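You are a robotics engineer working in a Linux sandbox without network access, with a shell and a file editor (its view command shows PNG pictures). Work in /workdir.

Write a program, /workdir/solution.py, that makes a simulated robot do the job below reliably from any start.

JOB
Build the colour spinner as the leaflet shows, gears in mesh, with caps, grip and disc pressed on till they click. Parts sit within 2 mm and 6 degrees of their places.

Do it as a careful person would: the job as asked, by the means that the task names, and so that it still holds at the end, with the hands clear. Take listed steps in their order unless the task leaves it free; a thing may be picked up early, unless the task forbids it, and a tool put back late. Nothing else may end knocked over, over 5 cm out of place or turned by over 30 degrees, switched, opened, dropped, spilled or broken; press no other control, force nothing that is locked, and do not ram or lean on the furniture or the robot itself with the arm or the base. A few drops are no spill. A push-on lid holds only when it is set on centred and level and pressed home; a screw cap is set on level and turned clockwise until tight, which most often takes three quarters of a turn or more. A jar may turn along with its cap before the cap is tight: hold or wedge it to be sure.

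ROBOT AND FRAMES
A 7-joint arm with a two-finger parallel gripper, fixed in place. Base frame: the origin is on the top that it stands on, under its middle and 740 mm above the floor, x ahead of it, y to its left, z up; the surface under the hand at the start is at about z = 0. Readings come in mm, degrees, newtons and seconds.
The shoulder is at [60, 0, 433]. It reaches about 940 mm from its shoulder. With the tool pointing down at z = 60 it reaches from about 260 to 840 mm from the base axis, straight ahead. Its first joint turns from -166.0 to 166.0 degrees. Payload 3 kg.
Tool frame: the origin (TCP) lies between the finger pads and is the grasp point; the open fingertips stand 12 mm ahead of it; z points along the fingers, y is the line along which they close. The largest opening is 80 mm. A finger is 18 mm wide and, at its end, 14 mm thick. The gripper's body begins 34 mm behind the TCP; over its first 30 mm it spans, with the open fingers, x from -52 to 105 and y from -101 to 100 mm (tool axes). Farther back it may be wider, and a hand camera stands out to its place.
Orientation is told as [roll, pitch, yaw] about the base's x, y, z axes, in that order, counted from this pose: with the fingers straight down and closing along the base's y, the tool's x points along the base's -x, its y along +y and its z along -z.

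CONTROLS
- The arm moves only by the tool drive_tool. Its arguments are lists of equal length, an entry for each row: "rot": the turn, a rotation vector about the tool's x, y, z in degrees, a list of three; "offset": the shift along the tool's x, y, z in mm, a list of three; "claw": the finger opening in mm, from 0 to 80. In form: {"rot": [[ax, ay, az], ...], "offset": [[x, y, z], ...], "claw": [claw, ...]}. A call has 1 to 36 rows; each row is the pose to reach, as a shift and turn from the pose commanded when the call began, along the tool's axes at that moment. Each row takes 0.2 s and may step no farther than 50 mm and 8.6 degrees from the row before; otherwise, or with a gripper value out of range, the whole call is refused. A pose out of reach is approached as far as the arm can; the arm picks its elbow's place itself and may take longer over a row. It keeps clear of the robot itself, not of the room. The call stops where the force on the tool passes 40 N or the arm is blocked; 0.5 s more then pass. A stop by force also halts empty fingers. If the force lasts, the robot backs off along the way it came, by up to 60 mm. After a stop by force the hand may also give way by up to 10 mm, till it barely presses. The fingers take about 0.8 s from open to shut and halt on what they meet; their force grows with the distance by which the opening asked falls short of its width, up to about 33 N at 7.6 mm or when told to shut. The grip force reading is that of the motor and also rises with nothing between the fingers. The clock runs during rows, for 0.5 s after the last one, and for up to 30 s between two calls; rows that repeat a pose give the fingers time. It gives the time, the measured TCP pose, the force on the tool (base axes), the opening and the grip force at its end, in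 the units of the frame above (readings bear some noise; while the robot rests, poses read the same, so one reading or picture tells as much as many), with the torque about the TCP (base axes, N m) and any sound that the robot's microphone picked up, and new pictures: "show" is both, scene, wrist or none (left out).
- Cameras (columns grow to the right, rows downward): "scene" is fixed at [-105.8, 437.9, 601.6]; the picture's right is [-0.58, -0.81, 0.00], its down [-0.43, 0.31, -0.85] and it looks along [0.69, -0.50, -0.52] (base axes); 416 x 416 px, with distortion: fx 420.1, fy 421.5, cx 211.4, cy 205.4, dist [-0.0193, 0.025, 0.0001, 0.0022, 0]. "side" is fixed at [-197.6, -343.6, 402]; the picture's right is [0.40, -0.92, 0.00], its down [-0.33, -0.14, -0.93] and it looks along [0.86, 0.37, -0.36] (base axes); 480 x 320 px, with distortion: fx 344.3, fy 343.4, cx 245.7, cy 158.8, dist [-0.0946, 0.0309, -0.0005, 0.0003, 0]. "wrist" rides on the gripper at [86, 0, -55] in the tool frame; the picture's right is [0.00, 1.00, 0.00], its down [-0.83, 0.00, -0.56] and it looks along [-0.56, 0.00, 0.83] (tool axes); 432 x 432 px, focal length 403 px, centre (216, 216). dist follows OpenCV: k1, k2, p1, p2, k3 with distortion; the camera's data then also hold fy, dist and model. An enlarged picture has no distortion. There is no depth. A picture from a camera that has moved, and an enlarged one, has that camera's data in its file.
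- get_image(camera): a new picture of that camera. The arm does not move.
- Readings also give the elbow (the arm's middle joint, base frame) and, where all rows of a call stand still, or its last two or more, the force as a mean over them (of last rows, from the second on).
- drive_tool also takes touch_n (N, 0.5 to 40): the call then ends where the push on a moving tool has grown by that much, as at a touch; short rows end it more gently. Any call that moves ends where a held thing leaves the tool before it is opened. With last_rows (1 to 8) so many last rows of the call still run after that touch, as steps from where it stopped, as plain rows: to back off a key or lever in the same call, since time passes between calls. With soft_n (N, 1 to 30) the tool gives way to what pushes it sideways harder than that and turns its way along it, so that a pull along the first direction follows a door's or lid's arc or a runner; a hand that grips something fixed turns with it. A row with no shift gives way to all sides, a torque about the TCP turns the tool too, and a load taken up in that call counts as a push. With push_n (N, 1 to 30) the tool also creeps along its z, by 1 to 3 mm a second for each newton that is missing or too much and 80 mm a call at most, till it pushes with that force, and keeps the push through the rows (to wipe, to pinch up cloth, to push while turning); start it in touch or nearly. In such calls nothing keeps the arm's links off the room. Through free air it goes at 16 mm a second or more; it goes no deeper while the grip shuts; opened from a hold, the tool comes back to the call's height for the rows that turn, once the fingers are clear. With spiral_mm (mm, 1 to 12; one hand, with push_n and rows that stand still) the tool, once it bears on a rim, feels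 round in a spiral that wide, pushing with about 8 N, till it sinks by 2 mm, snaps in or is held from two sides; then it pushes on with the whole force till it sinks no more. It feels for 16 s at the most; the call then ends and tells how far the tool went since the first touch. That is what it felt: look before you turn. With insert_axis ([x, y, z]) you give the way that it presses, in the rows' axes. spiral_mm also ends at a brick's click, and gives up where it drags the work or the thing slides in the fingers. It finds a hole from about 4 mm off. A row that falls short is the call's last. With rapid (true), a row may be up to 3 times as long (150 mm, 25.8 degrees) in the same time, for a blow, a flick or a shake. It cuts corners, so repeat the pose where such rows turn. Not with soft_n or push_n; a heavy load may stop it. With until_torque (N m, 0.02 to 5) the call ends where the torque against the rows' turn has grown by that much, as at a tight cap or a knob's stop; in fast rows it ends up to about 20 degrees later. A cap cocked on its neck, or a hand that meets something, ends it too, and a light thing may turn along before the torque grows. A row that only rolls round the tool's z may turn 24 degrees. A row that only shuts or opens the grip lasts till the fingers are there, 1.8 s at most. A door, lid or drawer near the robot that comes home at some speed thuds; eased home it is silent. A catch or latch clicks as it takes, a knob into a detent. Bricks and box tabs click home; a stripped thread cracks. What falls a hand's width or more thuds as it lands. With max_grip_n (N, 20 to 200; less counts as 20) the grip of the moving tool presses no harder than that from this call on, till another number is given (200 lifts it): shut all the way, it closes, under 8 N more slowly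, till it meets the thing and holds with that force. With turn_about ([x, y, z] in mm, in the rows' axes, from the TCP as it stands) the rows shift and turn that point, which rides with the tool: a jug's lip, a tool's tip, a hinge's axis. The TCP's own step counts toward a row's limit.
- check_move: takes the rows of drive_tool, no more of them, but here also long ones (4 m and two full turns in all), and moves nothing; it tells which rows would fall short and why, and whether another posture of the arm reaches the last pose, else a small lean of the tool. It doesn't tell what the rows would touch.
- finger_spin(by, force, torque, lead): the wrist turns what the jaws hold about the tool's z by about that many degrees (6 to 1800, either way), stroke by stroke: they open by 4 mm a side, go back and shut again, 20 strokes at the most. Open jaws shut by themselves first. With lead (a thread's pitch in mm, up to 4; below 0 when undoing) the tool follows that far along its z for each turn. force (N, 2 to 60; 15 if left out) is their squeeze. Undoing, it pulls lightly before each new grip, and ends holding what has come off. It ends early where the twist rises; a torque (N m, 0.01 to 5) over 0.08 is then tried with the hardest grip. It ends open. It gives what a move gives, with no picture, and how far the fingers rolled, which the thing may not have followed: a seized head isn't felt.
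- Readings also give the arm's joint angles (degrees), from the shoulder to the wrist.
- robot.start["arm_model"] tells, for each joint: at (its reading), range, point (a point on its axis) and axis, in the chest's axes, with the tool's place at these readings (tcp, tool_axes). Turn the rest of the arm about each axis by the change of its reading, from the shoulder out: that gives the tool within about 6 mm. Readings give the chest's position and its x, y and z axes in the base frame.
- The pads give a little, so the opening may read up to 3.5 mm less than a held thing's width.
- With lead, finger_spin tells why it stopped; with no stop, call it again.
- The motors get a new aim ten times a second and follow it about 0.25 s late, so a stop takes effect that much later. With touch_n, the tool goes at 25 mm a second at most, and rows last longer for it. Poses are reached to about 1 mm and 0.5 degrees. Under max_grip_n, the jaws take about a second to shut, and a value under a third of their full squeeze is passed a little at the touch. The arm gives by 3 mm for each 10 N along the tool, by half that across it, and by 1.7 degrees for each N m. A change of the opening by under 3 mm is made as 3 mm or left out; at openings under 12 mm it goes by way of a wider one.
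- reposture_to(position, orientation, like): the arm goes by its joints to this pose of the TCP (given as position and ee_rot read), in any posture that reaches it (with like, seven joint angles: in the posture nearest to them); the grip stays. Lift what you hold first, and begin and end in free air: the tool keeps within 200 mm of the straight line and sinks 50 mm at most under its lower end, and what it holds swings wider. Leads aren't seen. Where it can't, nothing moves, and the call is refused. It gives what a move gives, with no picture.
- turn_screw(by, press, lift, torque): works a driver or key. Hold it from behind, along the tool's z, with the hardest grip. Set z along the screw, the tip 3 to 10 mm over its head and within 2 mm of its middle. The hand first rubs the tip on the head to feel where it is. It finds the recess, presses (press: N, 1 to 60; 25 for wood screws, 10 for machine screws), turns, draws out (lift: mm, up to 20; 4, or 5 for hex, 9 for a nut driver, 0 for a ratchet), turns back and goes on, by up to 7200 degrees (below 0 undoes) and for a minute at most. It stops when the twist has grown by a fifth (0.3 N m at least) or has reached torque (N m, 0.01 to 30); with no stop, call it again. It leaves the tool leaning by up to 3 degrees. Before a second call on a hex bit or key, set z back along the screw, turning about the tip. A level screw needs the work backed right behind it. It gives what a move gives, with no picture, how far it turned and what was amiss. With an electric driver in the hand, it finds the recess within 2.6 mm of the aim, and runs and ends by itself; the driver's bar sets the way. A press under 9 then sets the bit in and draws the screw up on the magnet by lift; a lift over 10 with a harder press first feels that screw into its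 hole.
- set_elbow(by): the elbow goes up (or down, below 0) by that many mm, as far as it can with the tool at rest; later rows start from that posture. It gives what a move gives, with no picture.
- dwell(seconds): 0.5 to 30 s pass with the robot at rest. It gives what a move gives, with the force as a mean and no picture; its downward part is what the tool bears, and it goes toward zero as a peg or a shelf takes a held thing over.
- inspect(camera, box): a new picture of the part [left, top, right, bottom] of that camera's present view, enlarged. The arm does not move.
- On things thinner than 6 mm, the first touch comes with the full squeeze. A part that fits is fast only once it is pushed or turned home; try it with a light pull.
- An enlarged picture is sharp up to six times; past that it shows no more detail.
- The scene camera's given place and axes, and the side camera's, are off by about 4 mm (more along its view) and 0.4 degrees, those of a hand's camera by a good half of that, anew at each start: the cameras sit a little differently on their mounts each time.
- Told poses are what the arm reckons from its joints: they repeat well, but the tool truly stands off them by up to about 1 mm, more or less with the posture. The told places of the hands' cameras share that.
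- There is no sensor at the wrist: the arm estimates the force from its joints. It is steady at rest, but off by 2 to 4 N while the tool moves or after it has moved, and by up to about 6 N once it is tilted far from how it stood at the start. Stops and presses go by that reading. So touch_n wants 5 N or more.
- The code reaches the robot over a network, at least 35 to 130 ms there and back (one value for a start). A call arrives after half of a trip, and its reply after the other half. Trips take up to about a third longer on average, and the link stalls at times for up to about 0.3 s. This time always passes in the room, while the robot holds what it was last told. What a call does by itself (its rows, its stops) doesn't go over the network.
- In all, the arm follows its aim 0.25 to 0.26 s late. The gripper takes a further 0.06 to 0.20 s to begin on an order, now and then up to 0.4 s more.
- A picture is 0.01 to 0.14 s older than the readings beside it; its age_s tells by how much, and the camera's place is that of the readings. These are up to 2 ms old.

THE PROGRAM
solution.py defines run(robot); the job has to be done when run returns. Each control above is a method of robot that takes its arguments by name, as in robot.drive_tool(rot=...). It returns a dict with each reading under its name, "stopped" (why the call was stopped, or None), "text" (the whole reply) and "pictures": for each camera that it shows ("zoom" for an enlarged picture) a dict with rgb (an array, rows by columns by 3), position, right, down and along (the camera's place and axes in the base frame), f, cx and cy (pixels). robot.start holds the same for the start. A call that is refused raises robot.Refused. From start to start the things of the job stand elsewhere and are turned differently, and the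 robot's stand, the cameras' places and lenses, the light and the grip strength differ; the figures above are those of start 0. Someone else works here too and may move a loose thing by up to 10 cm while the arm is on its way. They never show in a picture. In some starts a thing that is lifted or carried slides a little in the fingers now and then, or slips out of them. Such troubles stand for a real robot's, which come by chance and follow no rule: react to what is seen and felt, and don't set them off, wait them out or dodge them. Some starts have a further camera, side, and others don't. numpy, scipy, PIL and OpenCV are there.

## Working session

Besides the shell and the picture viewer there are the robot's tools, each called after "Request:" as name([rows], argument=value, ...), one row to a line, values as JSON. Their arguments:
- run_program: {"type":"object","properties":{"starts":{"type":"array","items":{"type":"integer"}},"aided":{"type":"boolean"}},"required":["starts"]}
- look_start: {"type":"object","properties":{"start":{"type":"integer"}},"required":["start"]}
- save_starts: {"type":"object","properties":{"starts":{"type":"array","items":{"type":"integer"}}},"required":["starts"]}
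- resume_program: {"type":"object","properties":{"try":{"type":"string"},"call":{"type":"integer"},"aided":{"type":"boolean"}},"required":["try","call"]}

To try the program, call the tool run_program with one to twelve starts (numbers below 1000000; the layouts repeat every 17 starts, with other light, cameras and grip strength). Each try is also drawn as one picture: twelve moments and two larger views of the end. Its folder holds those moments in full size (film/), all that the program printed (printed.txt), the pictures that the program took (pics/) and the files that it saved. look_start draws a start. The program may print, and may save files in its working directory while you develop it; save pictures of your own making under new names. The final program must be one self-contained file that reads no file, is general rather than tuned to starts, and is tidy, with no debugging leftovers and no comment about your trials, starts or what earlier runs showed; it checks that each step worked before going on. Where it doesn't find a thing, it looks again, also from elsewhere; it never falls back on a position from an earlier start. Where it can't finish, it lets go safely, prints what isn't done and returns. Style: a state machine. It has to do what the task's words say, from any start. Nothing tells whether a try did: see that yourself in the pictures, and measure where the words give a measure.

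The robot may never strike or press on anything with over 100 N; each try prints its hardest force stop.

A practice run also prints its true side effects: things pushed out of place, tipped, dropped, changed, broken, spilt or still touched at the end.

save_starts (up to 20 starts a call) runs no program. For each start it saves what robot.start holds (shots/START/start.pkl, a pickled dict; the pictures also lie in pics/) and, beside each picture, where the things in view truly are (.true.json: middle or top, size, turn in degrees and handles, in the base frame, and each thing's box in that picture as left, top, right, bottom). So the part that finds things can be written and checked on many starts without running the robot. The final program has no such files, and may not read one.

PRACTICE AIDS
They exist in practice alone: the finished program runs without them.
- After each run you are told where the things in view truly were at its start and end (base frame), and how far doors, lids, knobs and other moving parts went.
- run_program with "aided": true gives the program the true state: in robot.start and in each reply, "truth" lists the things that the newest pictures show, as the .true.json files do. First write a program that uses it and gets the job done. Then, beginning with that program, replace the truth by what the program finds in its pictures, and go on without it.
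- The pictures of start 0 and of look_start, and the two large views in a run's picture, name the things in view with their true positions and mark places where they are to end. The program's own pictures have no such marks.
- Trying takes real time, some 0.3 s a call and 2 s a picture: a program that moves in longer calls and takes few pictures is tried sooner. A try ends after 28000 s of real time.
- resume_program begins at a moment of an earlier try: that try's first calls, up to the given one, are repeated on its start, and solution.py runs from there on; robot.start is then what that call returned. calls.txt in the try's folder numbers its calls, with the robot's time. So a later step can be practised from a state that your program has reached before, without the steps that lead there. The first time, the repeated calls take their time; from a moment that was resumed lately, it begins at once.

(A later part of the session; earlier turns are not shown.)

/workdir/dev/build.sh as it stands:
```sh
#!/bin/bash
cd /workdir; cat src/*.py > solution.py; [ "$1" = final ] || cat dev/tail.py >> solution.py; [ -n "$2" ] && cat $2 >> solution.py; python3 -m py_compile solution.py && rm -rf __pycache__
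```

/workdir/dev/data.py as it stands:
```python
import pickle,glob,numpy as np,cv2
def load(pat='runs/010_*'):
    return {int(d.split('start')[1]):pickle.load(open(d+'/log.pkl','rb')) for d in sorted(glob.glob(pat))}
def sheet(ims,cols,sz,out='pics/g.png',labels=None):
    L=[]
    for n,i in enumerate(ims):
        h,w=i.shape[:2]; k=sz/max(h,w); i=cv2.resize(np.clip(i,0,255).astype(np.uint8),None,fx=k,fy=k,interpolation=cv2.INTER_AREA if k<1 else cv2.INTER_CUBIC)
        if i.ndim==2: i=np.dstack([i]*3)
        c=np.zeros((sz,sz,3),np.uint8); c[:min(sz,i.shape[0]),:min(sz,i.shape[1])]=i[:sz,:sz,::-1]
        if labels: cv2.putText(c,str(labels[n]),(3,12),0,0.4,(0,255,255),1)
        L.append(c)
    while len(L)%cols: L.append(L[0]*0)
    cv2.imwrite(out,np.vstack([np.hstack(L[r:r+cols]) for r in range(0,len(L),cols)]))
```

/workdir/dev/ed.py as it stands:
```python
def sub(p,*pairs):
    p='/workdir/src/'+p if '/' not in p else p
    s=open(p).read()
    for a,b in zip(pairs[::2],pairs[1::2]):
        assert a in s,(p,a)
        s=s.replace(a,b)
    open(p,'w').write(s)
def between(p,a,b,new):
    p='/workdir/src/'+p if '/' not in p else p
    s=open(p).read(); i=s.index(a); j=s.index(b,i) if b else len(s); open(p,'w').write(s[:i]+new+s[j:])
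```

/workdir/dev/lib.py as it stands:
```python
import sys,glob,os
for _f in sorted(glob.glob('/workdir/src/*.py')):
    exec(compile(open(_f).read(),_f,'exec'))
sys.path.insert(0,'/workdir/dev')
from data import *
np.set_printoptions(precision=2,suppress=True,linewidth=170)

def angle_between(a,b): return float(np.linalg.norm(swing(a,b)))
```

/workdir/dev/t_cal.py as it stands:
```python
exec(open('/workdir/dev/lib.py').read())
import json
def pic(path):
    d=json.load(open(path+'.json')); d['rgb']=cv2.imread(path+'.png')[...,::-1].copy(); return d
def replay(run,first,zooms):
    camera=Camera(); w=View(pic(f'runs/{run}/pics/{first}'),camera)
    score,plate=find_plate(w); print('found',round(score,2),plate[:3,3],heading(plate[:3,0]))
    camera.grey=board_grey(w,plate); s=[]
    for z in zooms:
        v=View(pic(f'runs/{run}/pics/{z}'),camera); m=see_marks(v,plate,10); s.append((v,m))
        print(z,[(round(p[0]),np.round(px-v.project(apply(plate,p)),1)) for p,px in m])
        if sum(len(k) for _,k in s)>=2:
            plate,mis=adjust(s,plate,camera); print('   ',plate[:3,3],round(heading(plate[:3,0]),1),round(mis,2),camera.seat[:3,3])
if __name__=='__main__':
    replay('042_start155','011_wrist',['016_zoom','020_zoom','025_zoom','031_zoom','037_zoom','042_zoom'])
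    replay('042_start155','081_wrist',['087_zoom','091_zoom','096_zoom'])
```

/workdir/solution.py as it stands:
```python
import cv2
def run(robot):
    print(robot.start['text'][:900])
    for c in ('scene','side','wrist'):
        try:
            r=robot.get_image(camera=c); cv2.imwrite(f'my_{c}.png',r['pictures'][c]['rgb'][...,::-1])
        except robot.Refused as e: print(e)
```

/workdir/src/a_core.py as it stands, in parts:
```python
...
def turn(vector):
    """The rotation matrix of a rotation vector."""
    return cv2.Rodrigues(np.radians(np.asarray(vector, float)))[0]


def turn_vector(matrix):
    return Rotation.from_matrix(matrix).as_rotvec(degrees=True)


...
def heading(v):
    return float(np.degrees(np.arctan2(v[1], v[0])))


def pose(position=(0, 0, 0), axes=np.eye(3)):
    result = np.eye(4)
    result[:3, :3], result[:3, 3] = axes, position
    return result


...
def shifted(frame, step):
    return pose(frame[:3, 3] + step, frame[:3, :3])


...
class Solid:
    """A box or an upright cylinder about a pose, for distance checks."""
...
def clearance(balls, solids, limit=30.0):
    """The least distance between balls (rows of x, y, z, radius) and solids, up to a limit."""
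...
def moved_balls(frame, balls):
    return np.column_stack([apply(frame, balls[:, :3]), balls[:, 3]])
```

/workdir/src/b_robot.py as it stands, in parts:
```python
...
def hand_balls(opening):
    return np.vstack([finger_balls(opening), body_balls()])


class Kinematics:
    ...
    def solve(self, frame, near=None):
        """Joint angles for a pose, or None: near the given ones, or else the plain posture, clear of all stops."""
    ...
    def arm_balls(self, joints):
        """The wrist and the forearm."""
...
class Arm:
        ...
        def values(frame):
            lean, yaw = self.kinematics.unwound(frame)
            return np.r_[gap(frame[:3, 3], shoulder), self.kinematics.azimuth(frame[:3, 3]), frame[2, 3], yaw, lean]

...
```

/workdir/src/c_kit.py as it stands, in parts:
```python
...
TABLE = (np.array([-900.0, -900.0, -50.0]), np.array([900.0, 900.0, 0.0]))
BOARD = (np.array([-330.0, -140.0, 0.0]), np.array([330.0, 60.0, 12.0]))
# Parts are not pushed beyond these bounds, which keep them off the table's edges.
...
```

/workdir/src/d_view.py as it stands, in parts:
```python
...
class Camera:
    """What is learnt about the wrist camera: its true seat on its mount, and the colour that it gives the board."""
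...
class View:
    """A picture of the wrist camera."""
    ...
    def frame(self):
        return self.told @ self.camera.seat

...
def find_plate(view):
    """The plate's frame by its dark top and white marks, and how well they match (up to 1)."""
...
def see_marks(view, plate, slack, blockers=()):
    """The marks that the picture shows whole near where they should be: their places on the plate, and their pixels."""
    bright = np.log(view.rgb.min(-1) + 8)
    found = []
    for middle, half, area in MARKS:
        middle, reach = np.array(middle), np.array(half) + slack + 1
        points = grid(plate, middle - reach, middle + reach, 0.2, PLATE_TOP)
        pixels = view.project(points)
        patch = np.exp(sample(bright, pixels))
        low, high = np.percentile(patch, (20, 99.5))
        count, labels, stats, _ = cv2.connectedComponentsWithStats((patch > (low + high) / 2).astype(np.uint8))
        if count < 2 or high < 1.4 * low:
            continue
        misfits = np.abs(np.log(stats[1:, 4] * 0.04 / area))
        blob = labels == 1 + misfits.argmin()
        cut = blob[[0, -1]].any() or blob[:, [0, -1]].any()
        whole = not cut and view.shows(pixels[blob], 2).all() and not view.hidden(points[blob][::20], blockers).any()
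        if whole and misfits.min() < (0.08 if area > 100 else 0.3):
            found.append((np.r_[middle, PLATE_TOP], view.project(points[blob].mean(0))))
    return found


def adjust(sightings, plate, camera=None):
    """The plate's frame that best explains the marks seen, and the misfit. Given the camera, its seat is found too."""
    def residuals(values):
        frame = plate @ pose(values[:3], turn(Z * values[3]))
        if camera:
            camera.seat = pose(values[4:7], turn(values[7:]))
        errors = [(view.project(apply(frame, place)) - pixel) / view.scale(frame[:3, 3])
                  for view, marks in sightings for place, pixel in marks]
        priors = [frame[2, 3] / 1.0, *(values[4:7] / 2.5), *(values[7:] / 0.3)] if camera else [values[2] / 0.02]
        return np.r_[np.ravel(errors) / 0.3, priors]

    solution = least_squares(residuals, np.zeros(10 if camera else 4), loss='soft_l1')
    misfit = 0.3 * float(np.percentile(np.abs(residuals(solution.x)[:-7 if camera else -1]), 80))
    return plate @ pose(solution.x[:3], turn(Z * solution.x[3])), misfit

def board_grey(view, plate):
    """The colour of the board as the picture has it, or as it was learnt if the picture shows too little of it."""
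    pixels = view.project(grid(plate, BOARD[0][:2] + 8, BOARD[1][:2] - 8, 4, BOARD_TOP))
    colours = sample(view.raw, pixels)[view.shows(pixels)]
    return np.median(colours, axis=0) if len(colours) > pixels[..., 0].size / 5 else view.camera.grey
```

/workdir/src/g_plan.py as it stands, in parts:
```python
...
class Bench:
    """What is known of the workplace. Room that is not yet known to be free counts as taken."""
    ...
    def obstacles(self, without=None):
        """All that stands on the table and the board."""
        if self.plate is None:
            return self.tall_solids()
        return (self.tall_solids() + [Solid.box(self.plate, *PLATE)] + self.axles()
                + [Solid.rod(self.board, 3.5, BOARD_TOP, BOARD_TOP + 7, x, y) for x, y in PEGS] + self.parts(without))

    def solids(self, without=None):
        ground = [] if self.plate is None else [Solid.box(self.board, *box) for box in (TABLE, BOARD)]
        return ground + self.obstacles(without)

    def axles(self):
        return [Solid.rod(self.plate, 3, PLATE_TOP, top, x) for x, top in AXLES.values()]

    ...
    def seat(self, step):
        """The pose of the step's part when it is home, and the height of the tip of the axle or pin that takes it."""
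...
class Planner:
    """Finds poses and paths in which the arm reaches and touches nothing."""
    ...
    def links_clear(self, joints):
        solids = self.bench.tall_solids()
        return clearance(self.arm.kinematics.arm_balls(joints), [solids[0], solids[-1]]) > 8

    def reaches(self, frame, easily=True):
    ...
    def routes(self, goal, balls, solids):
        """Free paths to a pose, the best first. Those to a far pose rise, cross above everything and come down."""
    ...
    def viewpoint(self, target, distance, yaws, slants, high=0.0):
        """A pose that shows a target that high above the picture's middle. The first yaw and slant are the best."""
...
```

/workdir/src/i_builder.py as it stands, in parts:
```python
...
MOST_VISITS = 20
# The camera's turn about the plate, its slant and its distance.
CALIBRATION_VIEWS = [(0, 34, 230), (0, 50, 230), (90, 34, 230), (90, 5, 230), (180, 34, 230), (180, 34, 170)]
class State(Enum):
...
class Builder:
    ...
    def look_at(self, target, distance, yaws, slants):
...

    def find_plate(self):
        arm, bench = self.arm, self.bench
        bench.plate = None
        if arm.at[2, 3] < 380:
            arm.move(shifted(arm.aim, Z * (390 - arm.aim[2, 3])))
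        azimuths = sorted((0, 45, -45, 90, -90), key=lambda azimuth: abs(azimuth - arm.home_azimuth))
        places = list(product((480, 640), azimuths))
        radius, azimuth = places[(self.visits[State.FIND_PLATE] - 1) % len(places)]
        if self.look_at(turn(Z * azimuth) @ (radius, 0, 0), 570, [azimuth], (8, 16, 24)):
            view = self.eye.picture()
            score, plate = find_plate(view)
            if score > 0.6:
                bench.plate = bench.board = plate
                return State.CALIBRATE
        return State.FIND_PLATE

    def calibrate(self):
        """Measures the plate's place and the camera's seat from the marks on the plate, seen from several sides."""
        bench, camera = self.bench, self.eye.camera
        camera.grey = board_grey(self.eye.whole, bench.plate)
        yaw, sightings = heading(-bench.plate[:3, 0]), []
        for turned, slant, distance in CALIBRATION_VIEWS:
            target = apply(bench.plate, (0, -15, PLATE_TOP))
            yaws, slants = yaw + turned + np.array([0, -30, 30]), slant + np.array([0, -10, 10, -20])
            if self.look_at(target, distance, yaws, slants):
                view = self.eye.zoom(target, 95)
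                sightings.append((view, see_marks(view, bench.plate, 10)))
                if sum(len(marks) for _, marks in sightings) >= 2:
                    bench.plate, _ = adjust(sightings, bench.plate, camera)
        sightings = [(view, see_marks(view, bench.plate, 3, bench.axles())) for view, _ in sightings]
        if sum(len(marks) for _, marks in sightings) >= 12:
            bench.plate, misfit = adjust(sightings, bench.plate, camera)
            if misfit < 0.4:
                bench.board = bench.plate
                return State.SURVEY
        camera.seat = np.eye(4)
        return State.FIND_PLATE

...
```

```bash
cd /workdir && python3 - <<'E'
exec(open('dev/ed.py').read())
sub('c_kit.py',"""BOARD = (np.array([-330.0""","""# Room at the table's back edge and at its far end, where walls may stand.
WALLS = [((-900.0, 540.0, 0.0), (900.0, 900.0, 1200.0)), ((-900.0, -900.0, 0.0), (-560.0, 900.0, 1200.0))]
BOARD = (np.array([-330.0""")
sub('d_view.py','''        misfits = np.abs(np.log(stats[1:, 4] * 0.04 / area))
        blob = labels == 1 + misfits.argmin()
''','''        # Glare and blur make a mark look larger, and the thin letters more so than the bar.
        likely, tolerance = (0.04, 0.12) if area > 100 else (0.16, 0.46)
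        misfits = np.abs(np.log(stats[1:, 4] * 0.04 / area) - likely)
        blob = labels == 1 + misfits.argmin()
''','''misfits.min() < (0.08 if area > 100 else 0.3):''','''misfits.min() < tolerance:''',
'''        priors = [frame[2, 3] / 1.0, *(values[4:7] / 2.5), *(values[7:] / 0.3)] if camera else [values[2] / 0.02]
        return np.r_[np.ravel(errors) / 0.3, priors]

    solution = least_squares(residuals, np.zeros(10 if camera else 4), loss='soft_l1')
    misfit = 0.3 * float(np.percentile(np.abs(residuals(solution.x)[:-7 if camera else -1]), 80))
''','''        priors = [frame[2, 3] / 1.0, *(values[4:7] / 2.5), *(values[7:] / 0.3)] if camera else [values[2] / 0.02]
        return np.r_[np.ravel(errors) / 0.3, values[:2] / 20, values[3] / 4, priors]

    solution = least_squares(residuals, np.zeros(10 if camera else 4), loss='soft_l1')
    misfit = 0.3 * float(np.percentile(np.abs(residuals(solution.x)[:-len(solution.x)]), 80))
''')
sub('g_plan.py','''    def solids(self, without=None):
        ground = [] if self.plate is None else [Solid.box(self.board, *box) for box in (TABLE, BOARD)]
        return ground + self.obstacles(without)
''','''    def fixed(self, boxes):
        """Solids for boxes about the board, once its place is known."""
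        return [] if self.plate is None else [Solid.box(self.board, *box) for box in boxes]

    def solids(self, without=None):
        return self.fixed([TABLE, BOARD, *WALLS]) + self.obstacles(without)
''','''        return clearance(self.arm.kinematics.arm_balls(joints), [solids[0], solids[-1]]) > 8
''','''        return clearance(self.arm.kinematics.arm_balls(joints), [solids[0], solids[-1], *self.bench.fixed(WALLS)]) > 8
''')
sub('i_builder.py','''    def find_plate(self):
        arm, bench''','''    def find_plate(self):
        """Looks round for the plate. The hand stays near the base, as the room is not known yet."""
        arm, bench''','''        places = list(product((480, 640), azimuths))
        radius, azimuth = places[(self.visits[State.FIND_PLATE] - 1) % len(places)]
        if self.look_at(turn(Z * azimuth) @ (radius, 0, 0), 570, [azimuth], (8, 16, 24)):
''','''        places = list(product(LOOKOUTS, azimuths))
        (radius, slant), azimuth = places[(self.visits[State.FIND_PLATE] - 1) % len(places)]
        if self.look_at(turn(Z * azimuth) @ (radius, 0, 0), 570, [azimuth], (slant, slant + 6)):
''','''# The camera's turn about the plate''','''# How far from the base the camera looks for the plate, and its slant.
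LOOKOUTS = [(480, 16), (600, 30)]
# The camera's turn about the plate''',
'''        yaw, sightings = heading(-bench.plate[:3, 0]), []
''','''        yaw, sightings = heading(-bench.plate[:3, 0]) + 20 * (1 - self.visits[State.CALIBRATE]), []
''')
E
cat > dev/t_cal2.py <<'E'
import sys
exec(open('/workdir/dev/t_cal.py').read().split("if __name__")[0])
def cal(run):
    fs=sorted(os.path.basename(f)[:-4] for f in glob.glob(f'{run}/pics/*.png') if 'wrist' in f or 'zoom' in f)
    fs.sort(key=lambda f:int(f.split('_')[0]))
    i=next(i for i,f in enumerate(fs) if 'zoom' in f)
    camera=Camera(); w=View(pic(f'{run}/pics/{fs[i-1]}'),camera); score,plate=find_plate(w); camera.grey=board_grey(w,plate)
    s=[];b=Bench()
    for z in fs[i:i+6]:
        if 'zoom' not in z: break
        v=View(pic(f'{run}/pics/{z}'),camera); s.append((v,see_marks(v,plate,10)))
        if sum(len(k) for _,k in s)>=2: plate,mis=adjust(s,plate,camera)
    b.plate=plate
    s=[(v,see_marks(v,plate,3,b.axles())) for v,_ in s]
    plate,mis=adjust(s,plate,camera)
    return sum(len(k) for _,k in s),mis,plate[:3,3],heading(plate[:3,0]),camera.seat[:3,3],turn_vector(camera.seat[:3,:3])
from multiprocessing import Pool
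runs=sorted(glob.glob('runs/042_*')+glob.glob('runs/041_*')+glob.glob('runs/029_*')+glob.glob('runs/027_*'))
with Pool(4) as p: R=p.map(cal,runs)
pickle.dump(dict(zip(runs,R)),open(sys.argv[1],'wb'))
E
nproc; time python3 dev/t_cal2.py /tmp/cal_new.pkl; mv src /tmp/src_new; cp -r /tmp/src_bak_041 src; python3 dev/t_cal2.py /tmp/cal_old.pkl; rm -r src; mv /tmp/src_new src
python3 - <<'E'
import pickle,numpy as np
np.set_printoptions(precision=2,suppress=True)
o,n=[pickle.load(open(f'/tmp/cal_{k}.pkl','rb')) for k in('old','new')]
for r in o: print(r[5:],o[r][0],n[r][0],'%.2f %.2f'%(o[r][1],n[r][1]),n[r][2]-o[r][2],'%.2f'%(n[r][3]-o[r][3]),n[r][4]-o[r][4])
E
```

```text
2
027_start120 25 24 0.17 0.16 [-0.02 -0.01 -0.04] -0.00 [ 0.03 -0.05  0.11]
027_start121 26 25 0.26 0.25 [-0.01 -0.03  0.01] -0.01 [0.1  0.04 0.04]
027_start122 22 24 0.12 0.13 [-0.03  0.01 -0.04] -0.02 [ 0.06 -0.02  0.13]
027_start123 25 25 0.17 0.18 [0.   0.   0.02] 0.01 [ 0.    0.   -0.01]
027_start124 24 24 0.15 0.15 [ 0.   -0.01 -0.02] 0.00 [ 0.01 -0.    0.  ]
027_start125 24 24 0.11 0.12 [ 0.   -0.   -0.01] -0.00 [ 0.01 -0.03  0.04]
027_start126 24 24 0.10 0.10 [ 0.01  0.   -0.03] 0.01 [ 0.01 -0.02  0.02]
027_start127 24 24 0.14 0.14 [0. 0. 0.] 0.00 [-0.   -0.01  0.  ]
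027_start136 22 22 0.10 0.10 [-0.01  0.01  0.01] -0.00 [0.   0.01 0.03]
029_start128 26 25 0.12 0.12 [ 0.   -0.01 -0.03] 0.01 [ 0.03 -0.06  0.07]
029_start129 24 24 0.16 0.17 [-0.01 -0.01 -0.02] -0.01 [ 0.   -0.04  0.04]
029_start130 25 25 0.08 0.08 [-0.   -0.   -0.02] -0.00 [-0.01 -0.02  0.01]
029_start131 24 25 0.18 0.19 [0.01 0.02 0.05] 0.01 [-0.06  0.07 -0.1 ]
029_start132 23 24 0.18 0.18 [-0.01  0.   -0.01] -0.02 [ 0.06 -0.02  0.  ]
029_start133 20 24 0.22 0.18 [0.   0.01 0.04] 0.02 [-0.07  0.15 -0.11]
029_start134 25 24 0.10 0.10 [-0.01 -0.   -0.03] 0.00 [ 0.02 -0.06  0.06]
029_start135 24 24 0.15 0.16 [ 0.    0.   -0.03] 0.00 [-0.02 -0.02  0.03]
029_start137 23 24 0.19 0.19 [ 0.01 -0.02 -0.01] 0.02 [ 0.01 -0.03 -0.02]
029_start138 26 25 0.09 0.08 [-0.   -0.01 -0.01] 0.01 [0.02 0.   0.03]
029_start139 24 24 0.16 0.16 [ 0. -0.  0.] -0.00 [ 0.02  0.   -0.01]
029_start140 26 25 0.17 0.10 [ 0.   -0.02 -0.05] 0.00 [ 0.05 -0.04  0.11]
041_start141 24 24 0.16 0.17 [ 0.   -0.   -0.01] -0.00 [-0.   -0.01  0.01]
041_start142 25 25 0.13 0.15 [ 0.   -0.    0.02] 0.00 [ 0.02  0.03 -0.01]
041_start143 25 25 0.14 0.14 [-0. -0. -0.] -0.00 [-0.01 -0.   -0.  ]
041_start144 19 22 0.12 0.11 [ 0.    0.   -0.07] -0.02 [ 0.01 -0.1   0.02]
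041_start145 25 25 0.13 0.13 [ 0.  0. -0.] 0.00 [-0.01  0.   -0.01]
041_start146 24 24 0.10 0.11 [-0.01  0.   -0.03] -0.01 [0.01 0.01 0.01]
041_start147 24 24 0.18 0.18 [0.01 0.01 0.  ] 0.01 [-0.03  0.03 -0.01]
041_start148 22 22 0.21 0.20 [-0.01  0.   -0.  ] -0.01 [-0.03 -0.01  0.02]
041_start149 23 22 0.18 0.15 [-0.01 -0.01 -0.04] -0.00 [ 0.03 -0.1   0.07]
041_start150 23 23 0.08 0.08 [ 0.01 -0.   -0.01] 0.01 [-0.02 -0.03 -0.  ]
041_start151 24 24 0.16 0.17 [-0.    0.    0.01] -0.00 [-0.02  0.01  0.02]
041_start152 25 25 0.11 0.12 [ 0.    0.01 -0.01] 0.00 [-0.03 -0.01 -0.02]
042_start153 23 23 0.11 0.11 [ 0. -0. -0.] 0.00 [ 0.    0.01 -0.01]
042_start154 25 25 0.20 0.21 [-0. -0.  0.] -0.01 [ 0.01 -0.03 -0.  ]
042_start155 4 14 0.11 0.11 [101.82  56.4    0.69] -211.84 [ 0.23  0.53 -0.79]
042_start156 26 26 0.12 0.12 [-0.  0.  0.] -0.01 [ 0.02 -0.02  0.02]
042_start157 25 25 0.20 0.21 [-0.   -0.    0.02] 0.01 [-0.02  0.05 -0.01]
042_start158 24 24 0.16 0.15 [-0. -0.  0.] -0.01 [ 0.01 -0.01  0.  ]
042_start159 23 22 0.13 0.12 [-0.   -0.02 -0.04] 0.01 [ 0.05 -0.08  0.08]
042_start160 22 23 0.11 0.11 [ 0.01 -0.   -0.  ] 0.01 [ 0.01  0.   -0.03]
042_start161 22 22 0.15 0.15 [ 0.   -0.   -0.02] 0.01 [-0.03  0.    0.01]
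042_start162 26 25 0.12 0.12 [ 0.   -0.02 -0.02] -0.00 [ 0.04 -0.04  0.07]
042_start163 24 24 0.13 0.14 [ 0.    0.   -0.01] 0.01 [-0.02  0.02 -0.01]
042_start164 22 23 0.13 0.15 [ 0.01  0.01 -0.01] -0.01 [-0.04 -0.02  0.03]
real	0m41.765s
user	1m19.049s
sys	0m1.153s
```

```bash
cd /workdir && cat > dev/t_look.py <<'E'
exec(open('/workdir/dev/lib.py').read())
import json
class R:
    def __init__(s,st): s.start=st
for s in range(17):
    st=pickle.load(open(f'shots/{s}/start.pkl','rb'))
    T=json.load(open(glob.glob(f'shots/{s}/pics/*scene.true.json')[0])); T=T if isinstance(T,list) else T.get('things',T)
    p=[t for t in T if t['name']=='gear plate'][0]; plate=pose(np.array(p['centre'])*(1,1,0),turn(Z*p['yaw']))
    walls=[Solid.box(plate,(-900,585,0),(900,900,1200)),Solid.box(plate,(-900,-900,0),(-590,900,1200))]
    arm=Arm(R(st)); bench=Bench(); pl=Planner(arm,bench)
    arm.aim=shifted(arm.aim,Z*(390-arm.aim[2,3])); arm.joints=arm.kinematics.solve(arm.aim,arm.joints)
    az=sorted((0,45,-45,90,-90),key=lambda a:abs(a-arm.home_azimuth)); out=[]
    for (r,sl),a in list(product(LOOKOUTS,az))*2:
        plan=pl.viewpoint(turn(Z*a)@(r,0,0),570,[a],(sl,sl+6))
        if not plan: out.append('none'); continue
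        path=next(pl.routes(plan.tool,hand_balls(80),bench.solids()),None)
        if path is None: out.append('nopath'); continue
        c=999
        for f in path:
            j=arm.kinematics.solve(f,arm.joints); arm.joints=arm.joints if j is None else j
            c=min(c,clearance(np.vstack([moved_balls(f,hand_balls(80)),arm.kinematics.arm_balls(arm.joints)]),walls,999))
        arm.aim=plan.tool; out.append('%.0f'%c)
    print(s,' '.join(out[:11]))
E
python3 dev/t_look.py
```

```text
0 516 569 253 276 125 131 563 264 284 167 168
1 228 281 570 652 658 264 291 575 629 633 253
2 602 527 253 128 130 92 527 263 170 172 111
3 353 203 226 599 610 490 214 235 575 584 489
4 251 278 125 123 81 133 287 166 165 122 133
5 250 279 129 128 567 264 289 171 170 536 253
6 483 253 278 127 125 526 264 287 169 167 527
7 515 303 329 175 180 161 314 338 217 222 174
8 227 277 128 127 629 264 286 170 169 604 253
9 518 546 253 128 130 110 539 263 170 171 123
10 564 569 303 325 175 181 611 314 334 217 218
11 472 524 203 225 615 488 519 214 235 587 487
12 531 568 253 274 125 131 563 264 284 167 168
13 612 528 563 253 129 128 527 557 264 171 167
14 196 281 570 653 658 264 291 575 629 633 253
15 478 477 253 273 695 462 459 264 289 671 480
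16 521 545 253 128 130 110 539 263 170 171 123
```

```bash
cd /workdir && dev/build.sh && rm -rf /tmp/src_bak_046 && cp -r src /tmp/src_bak_046
```

```text
(no output)
```

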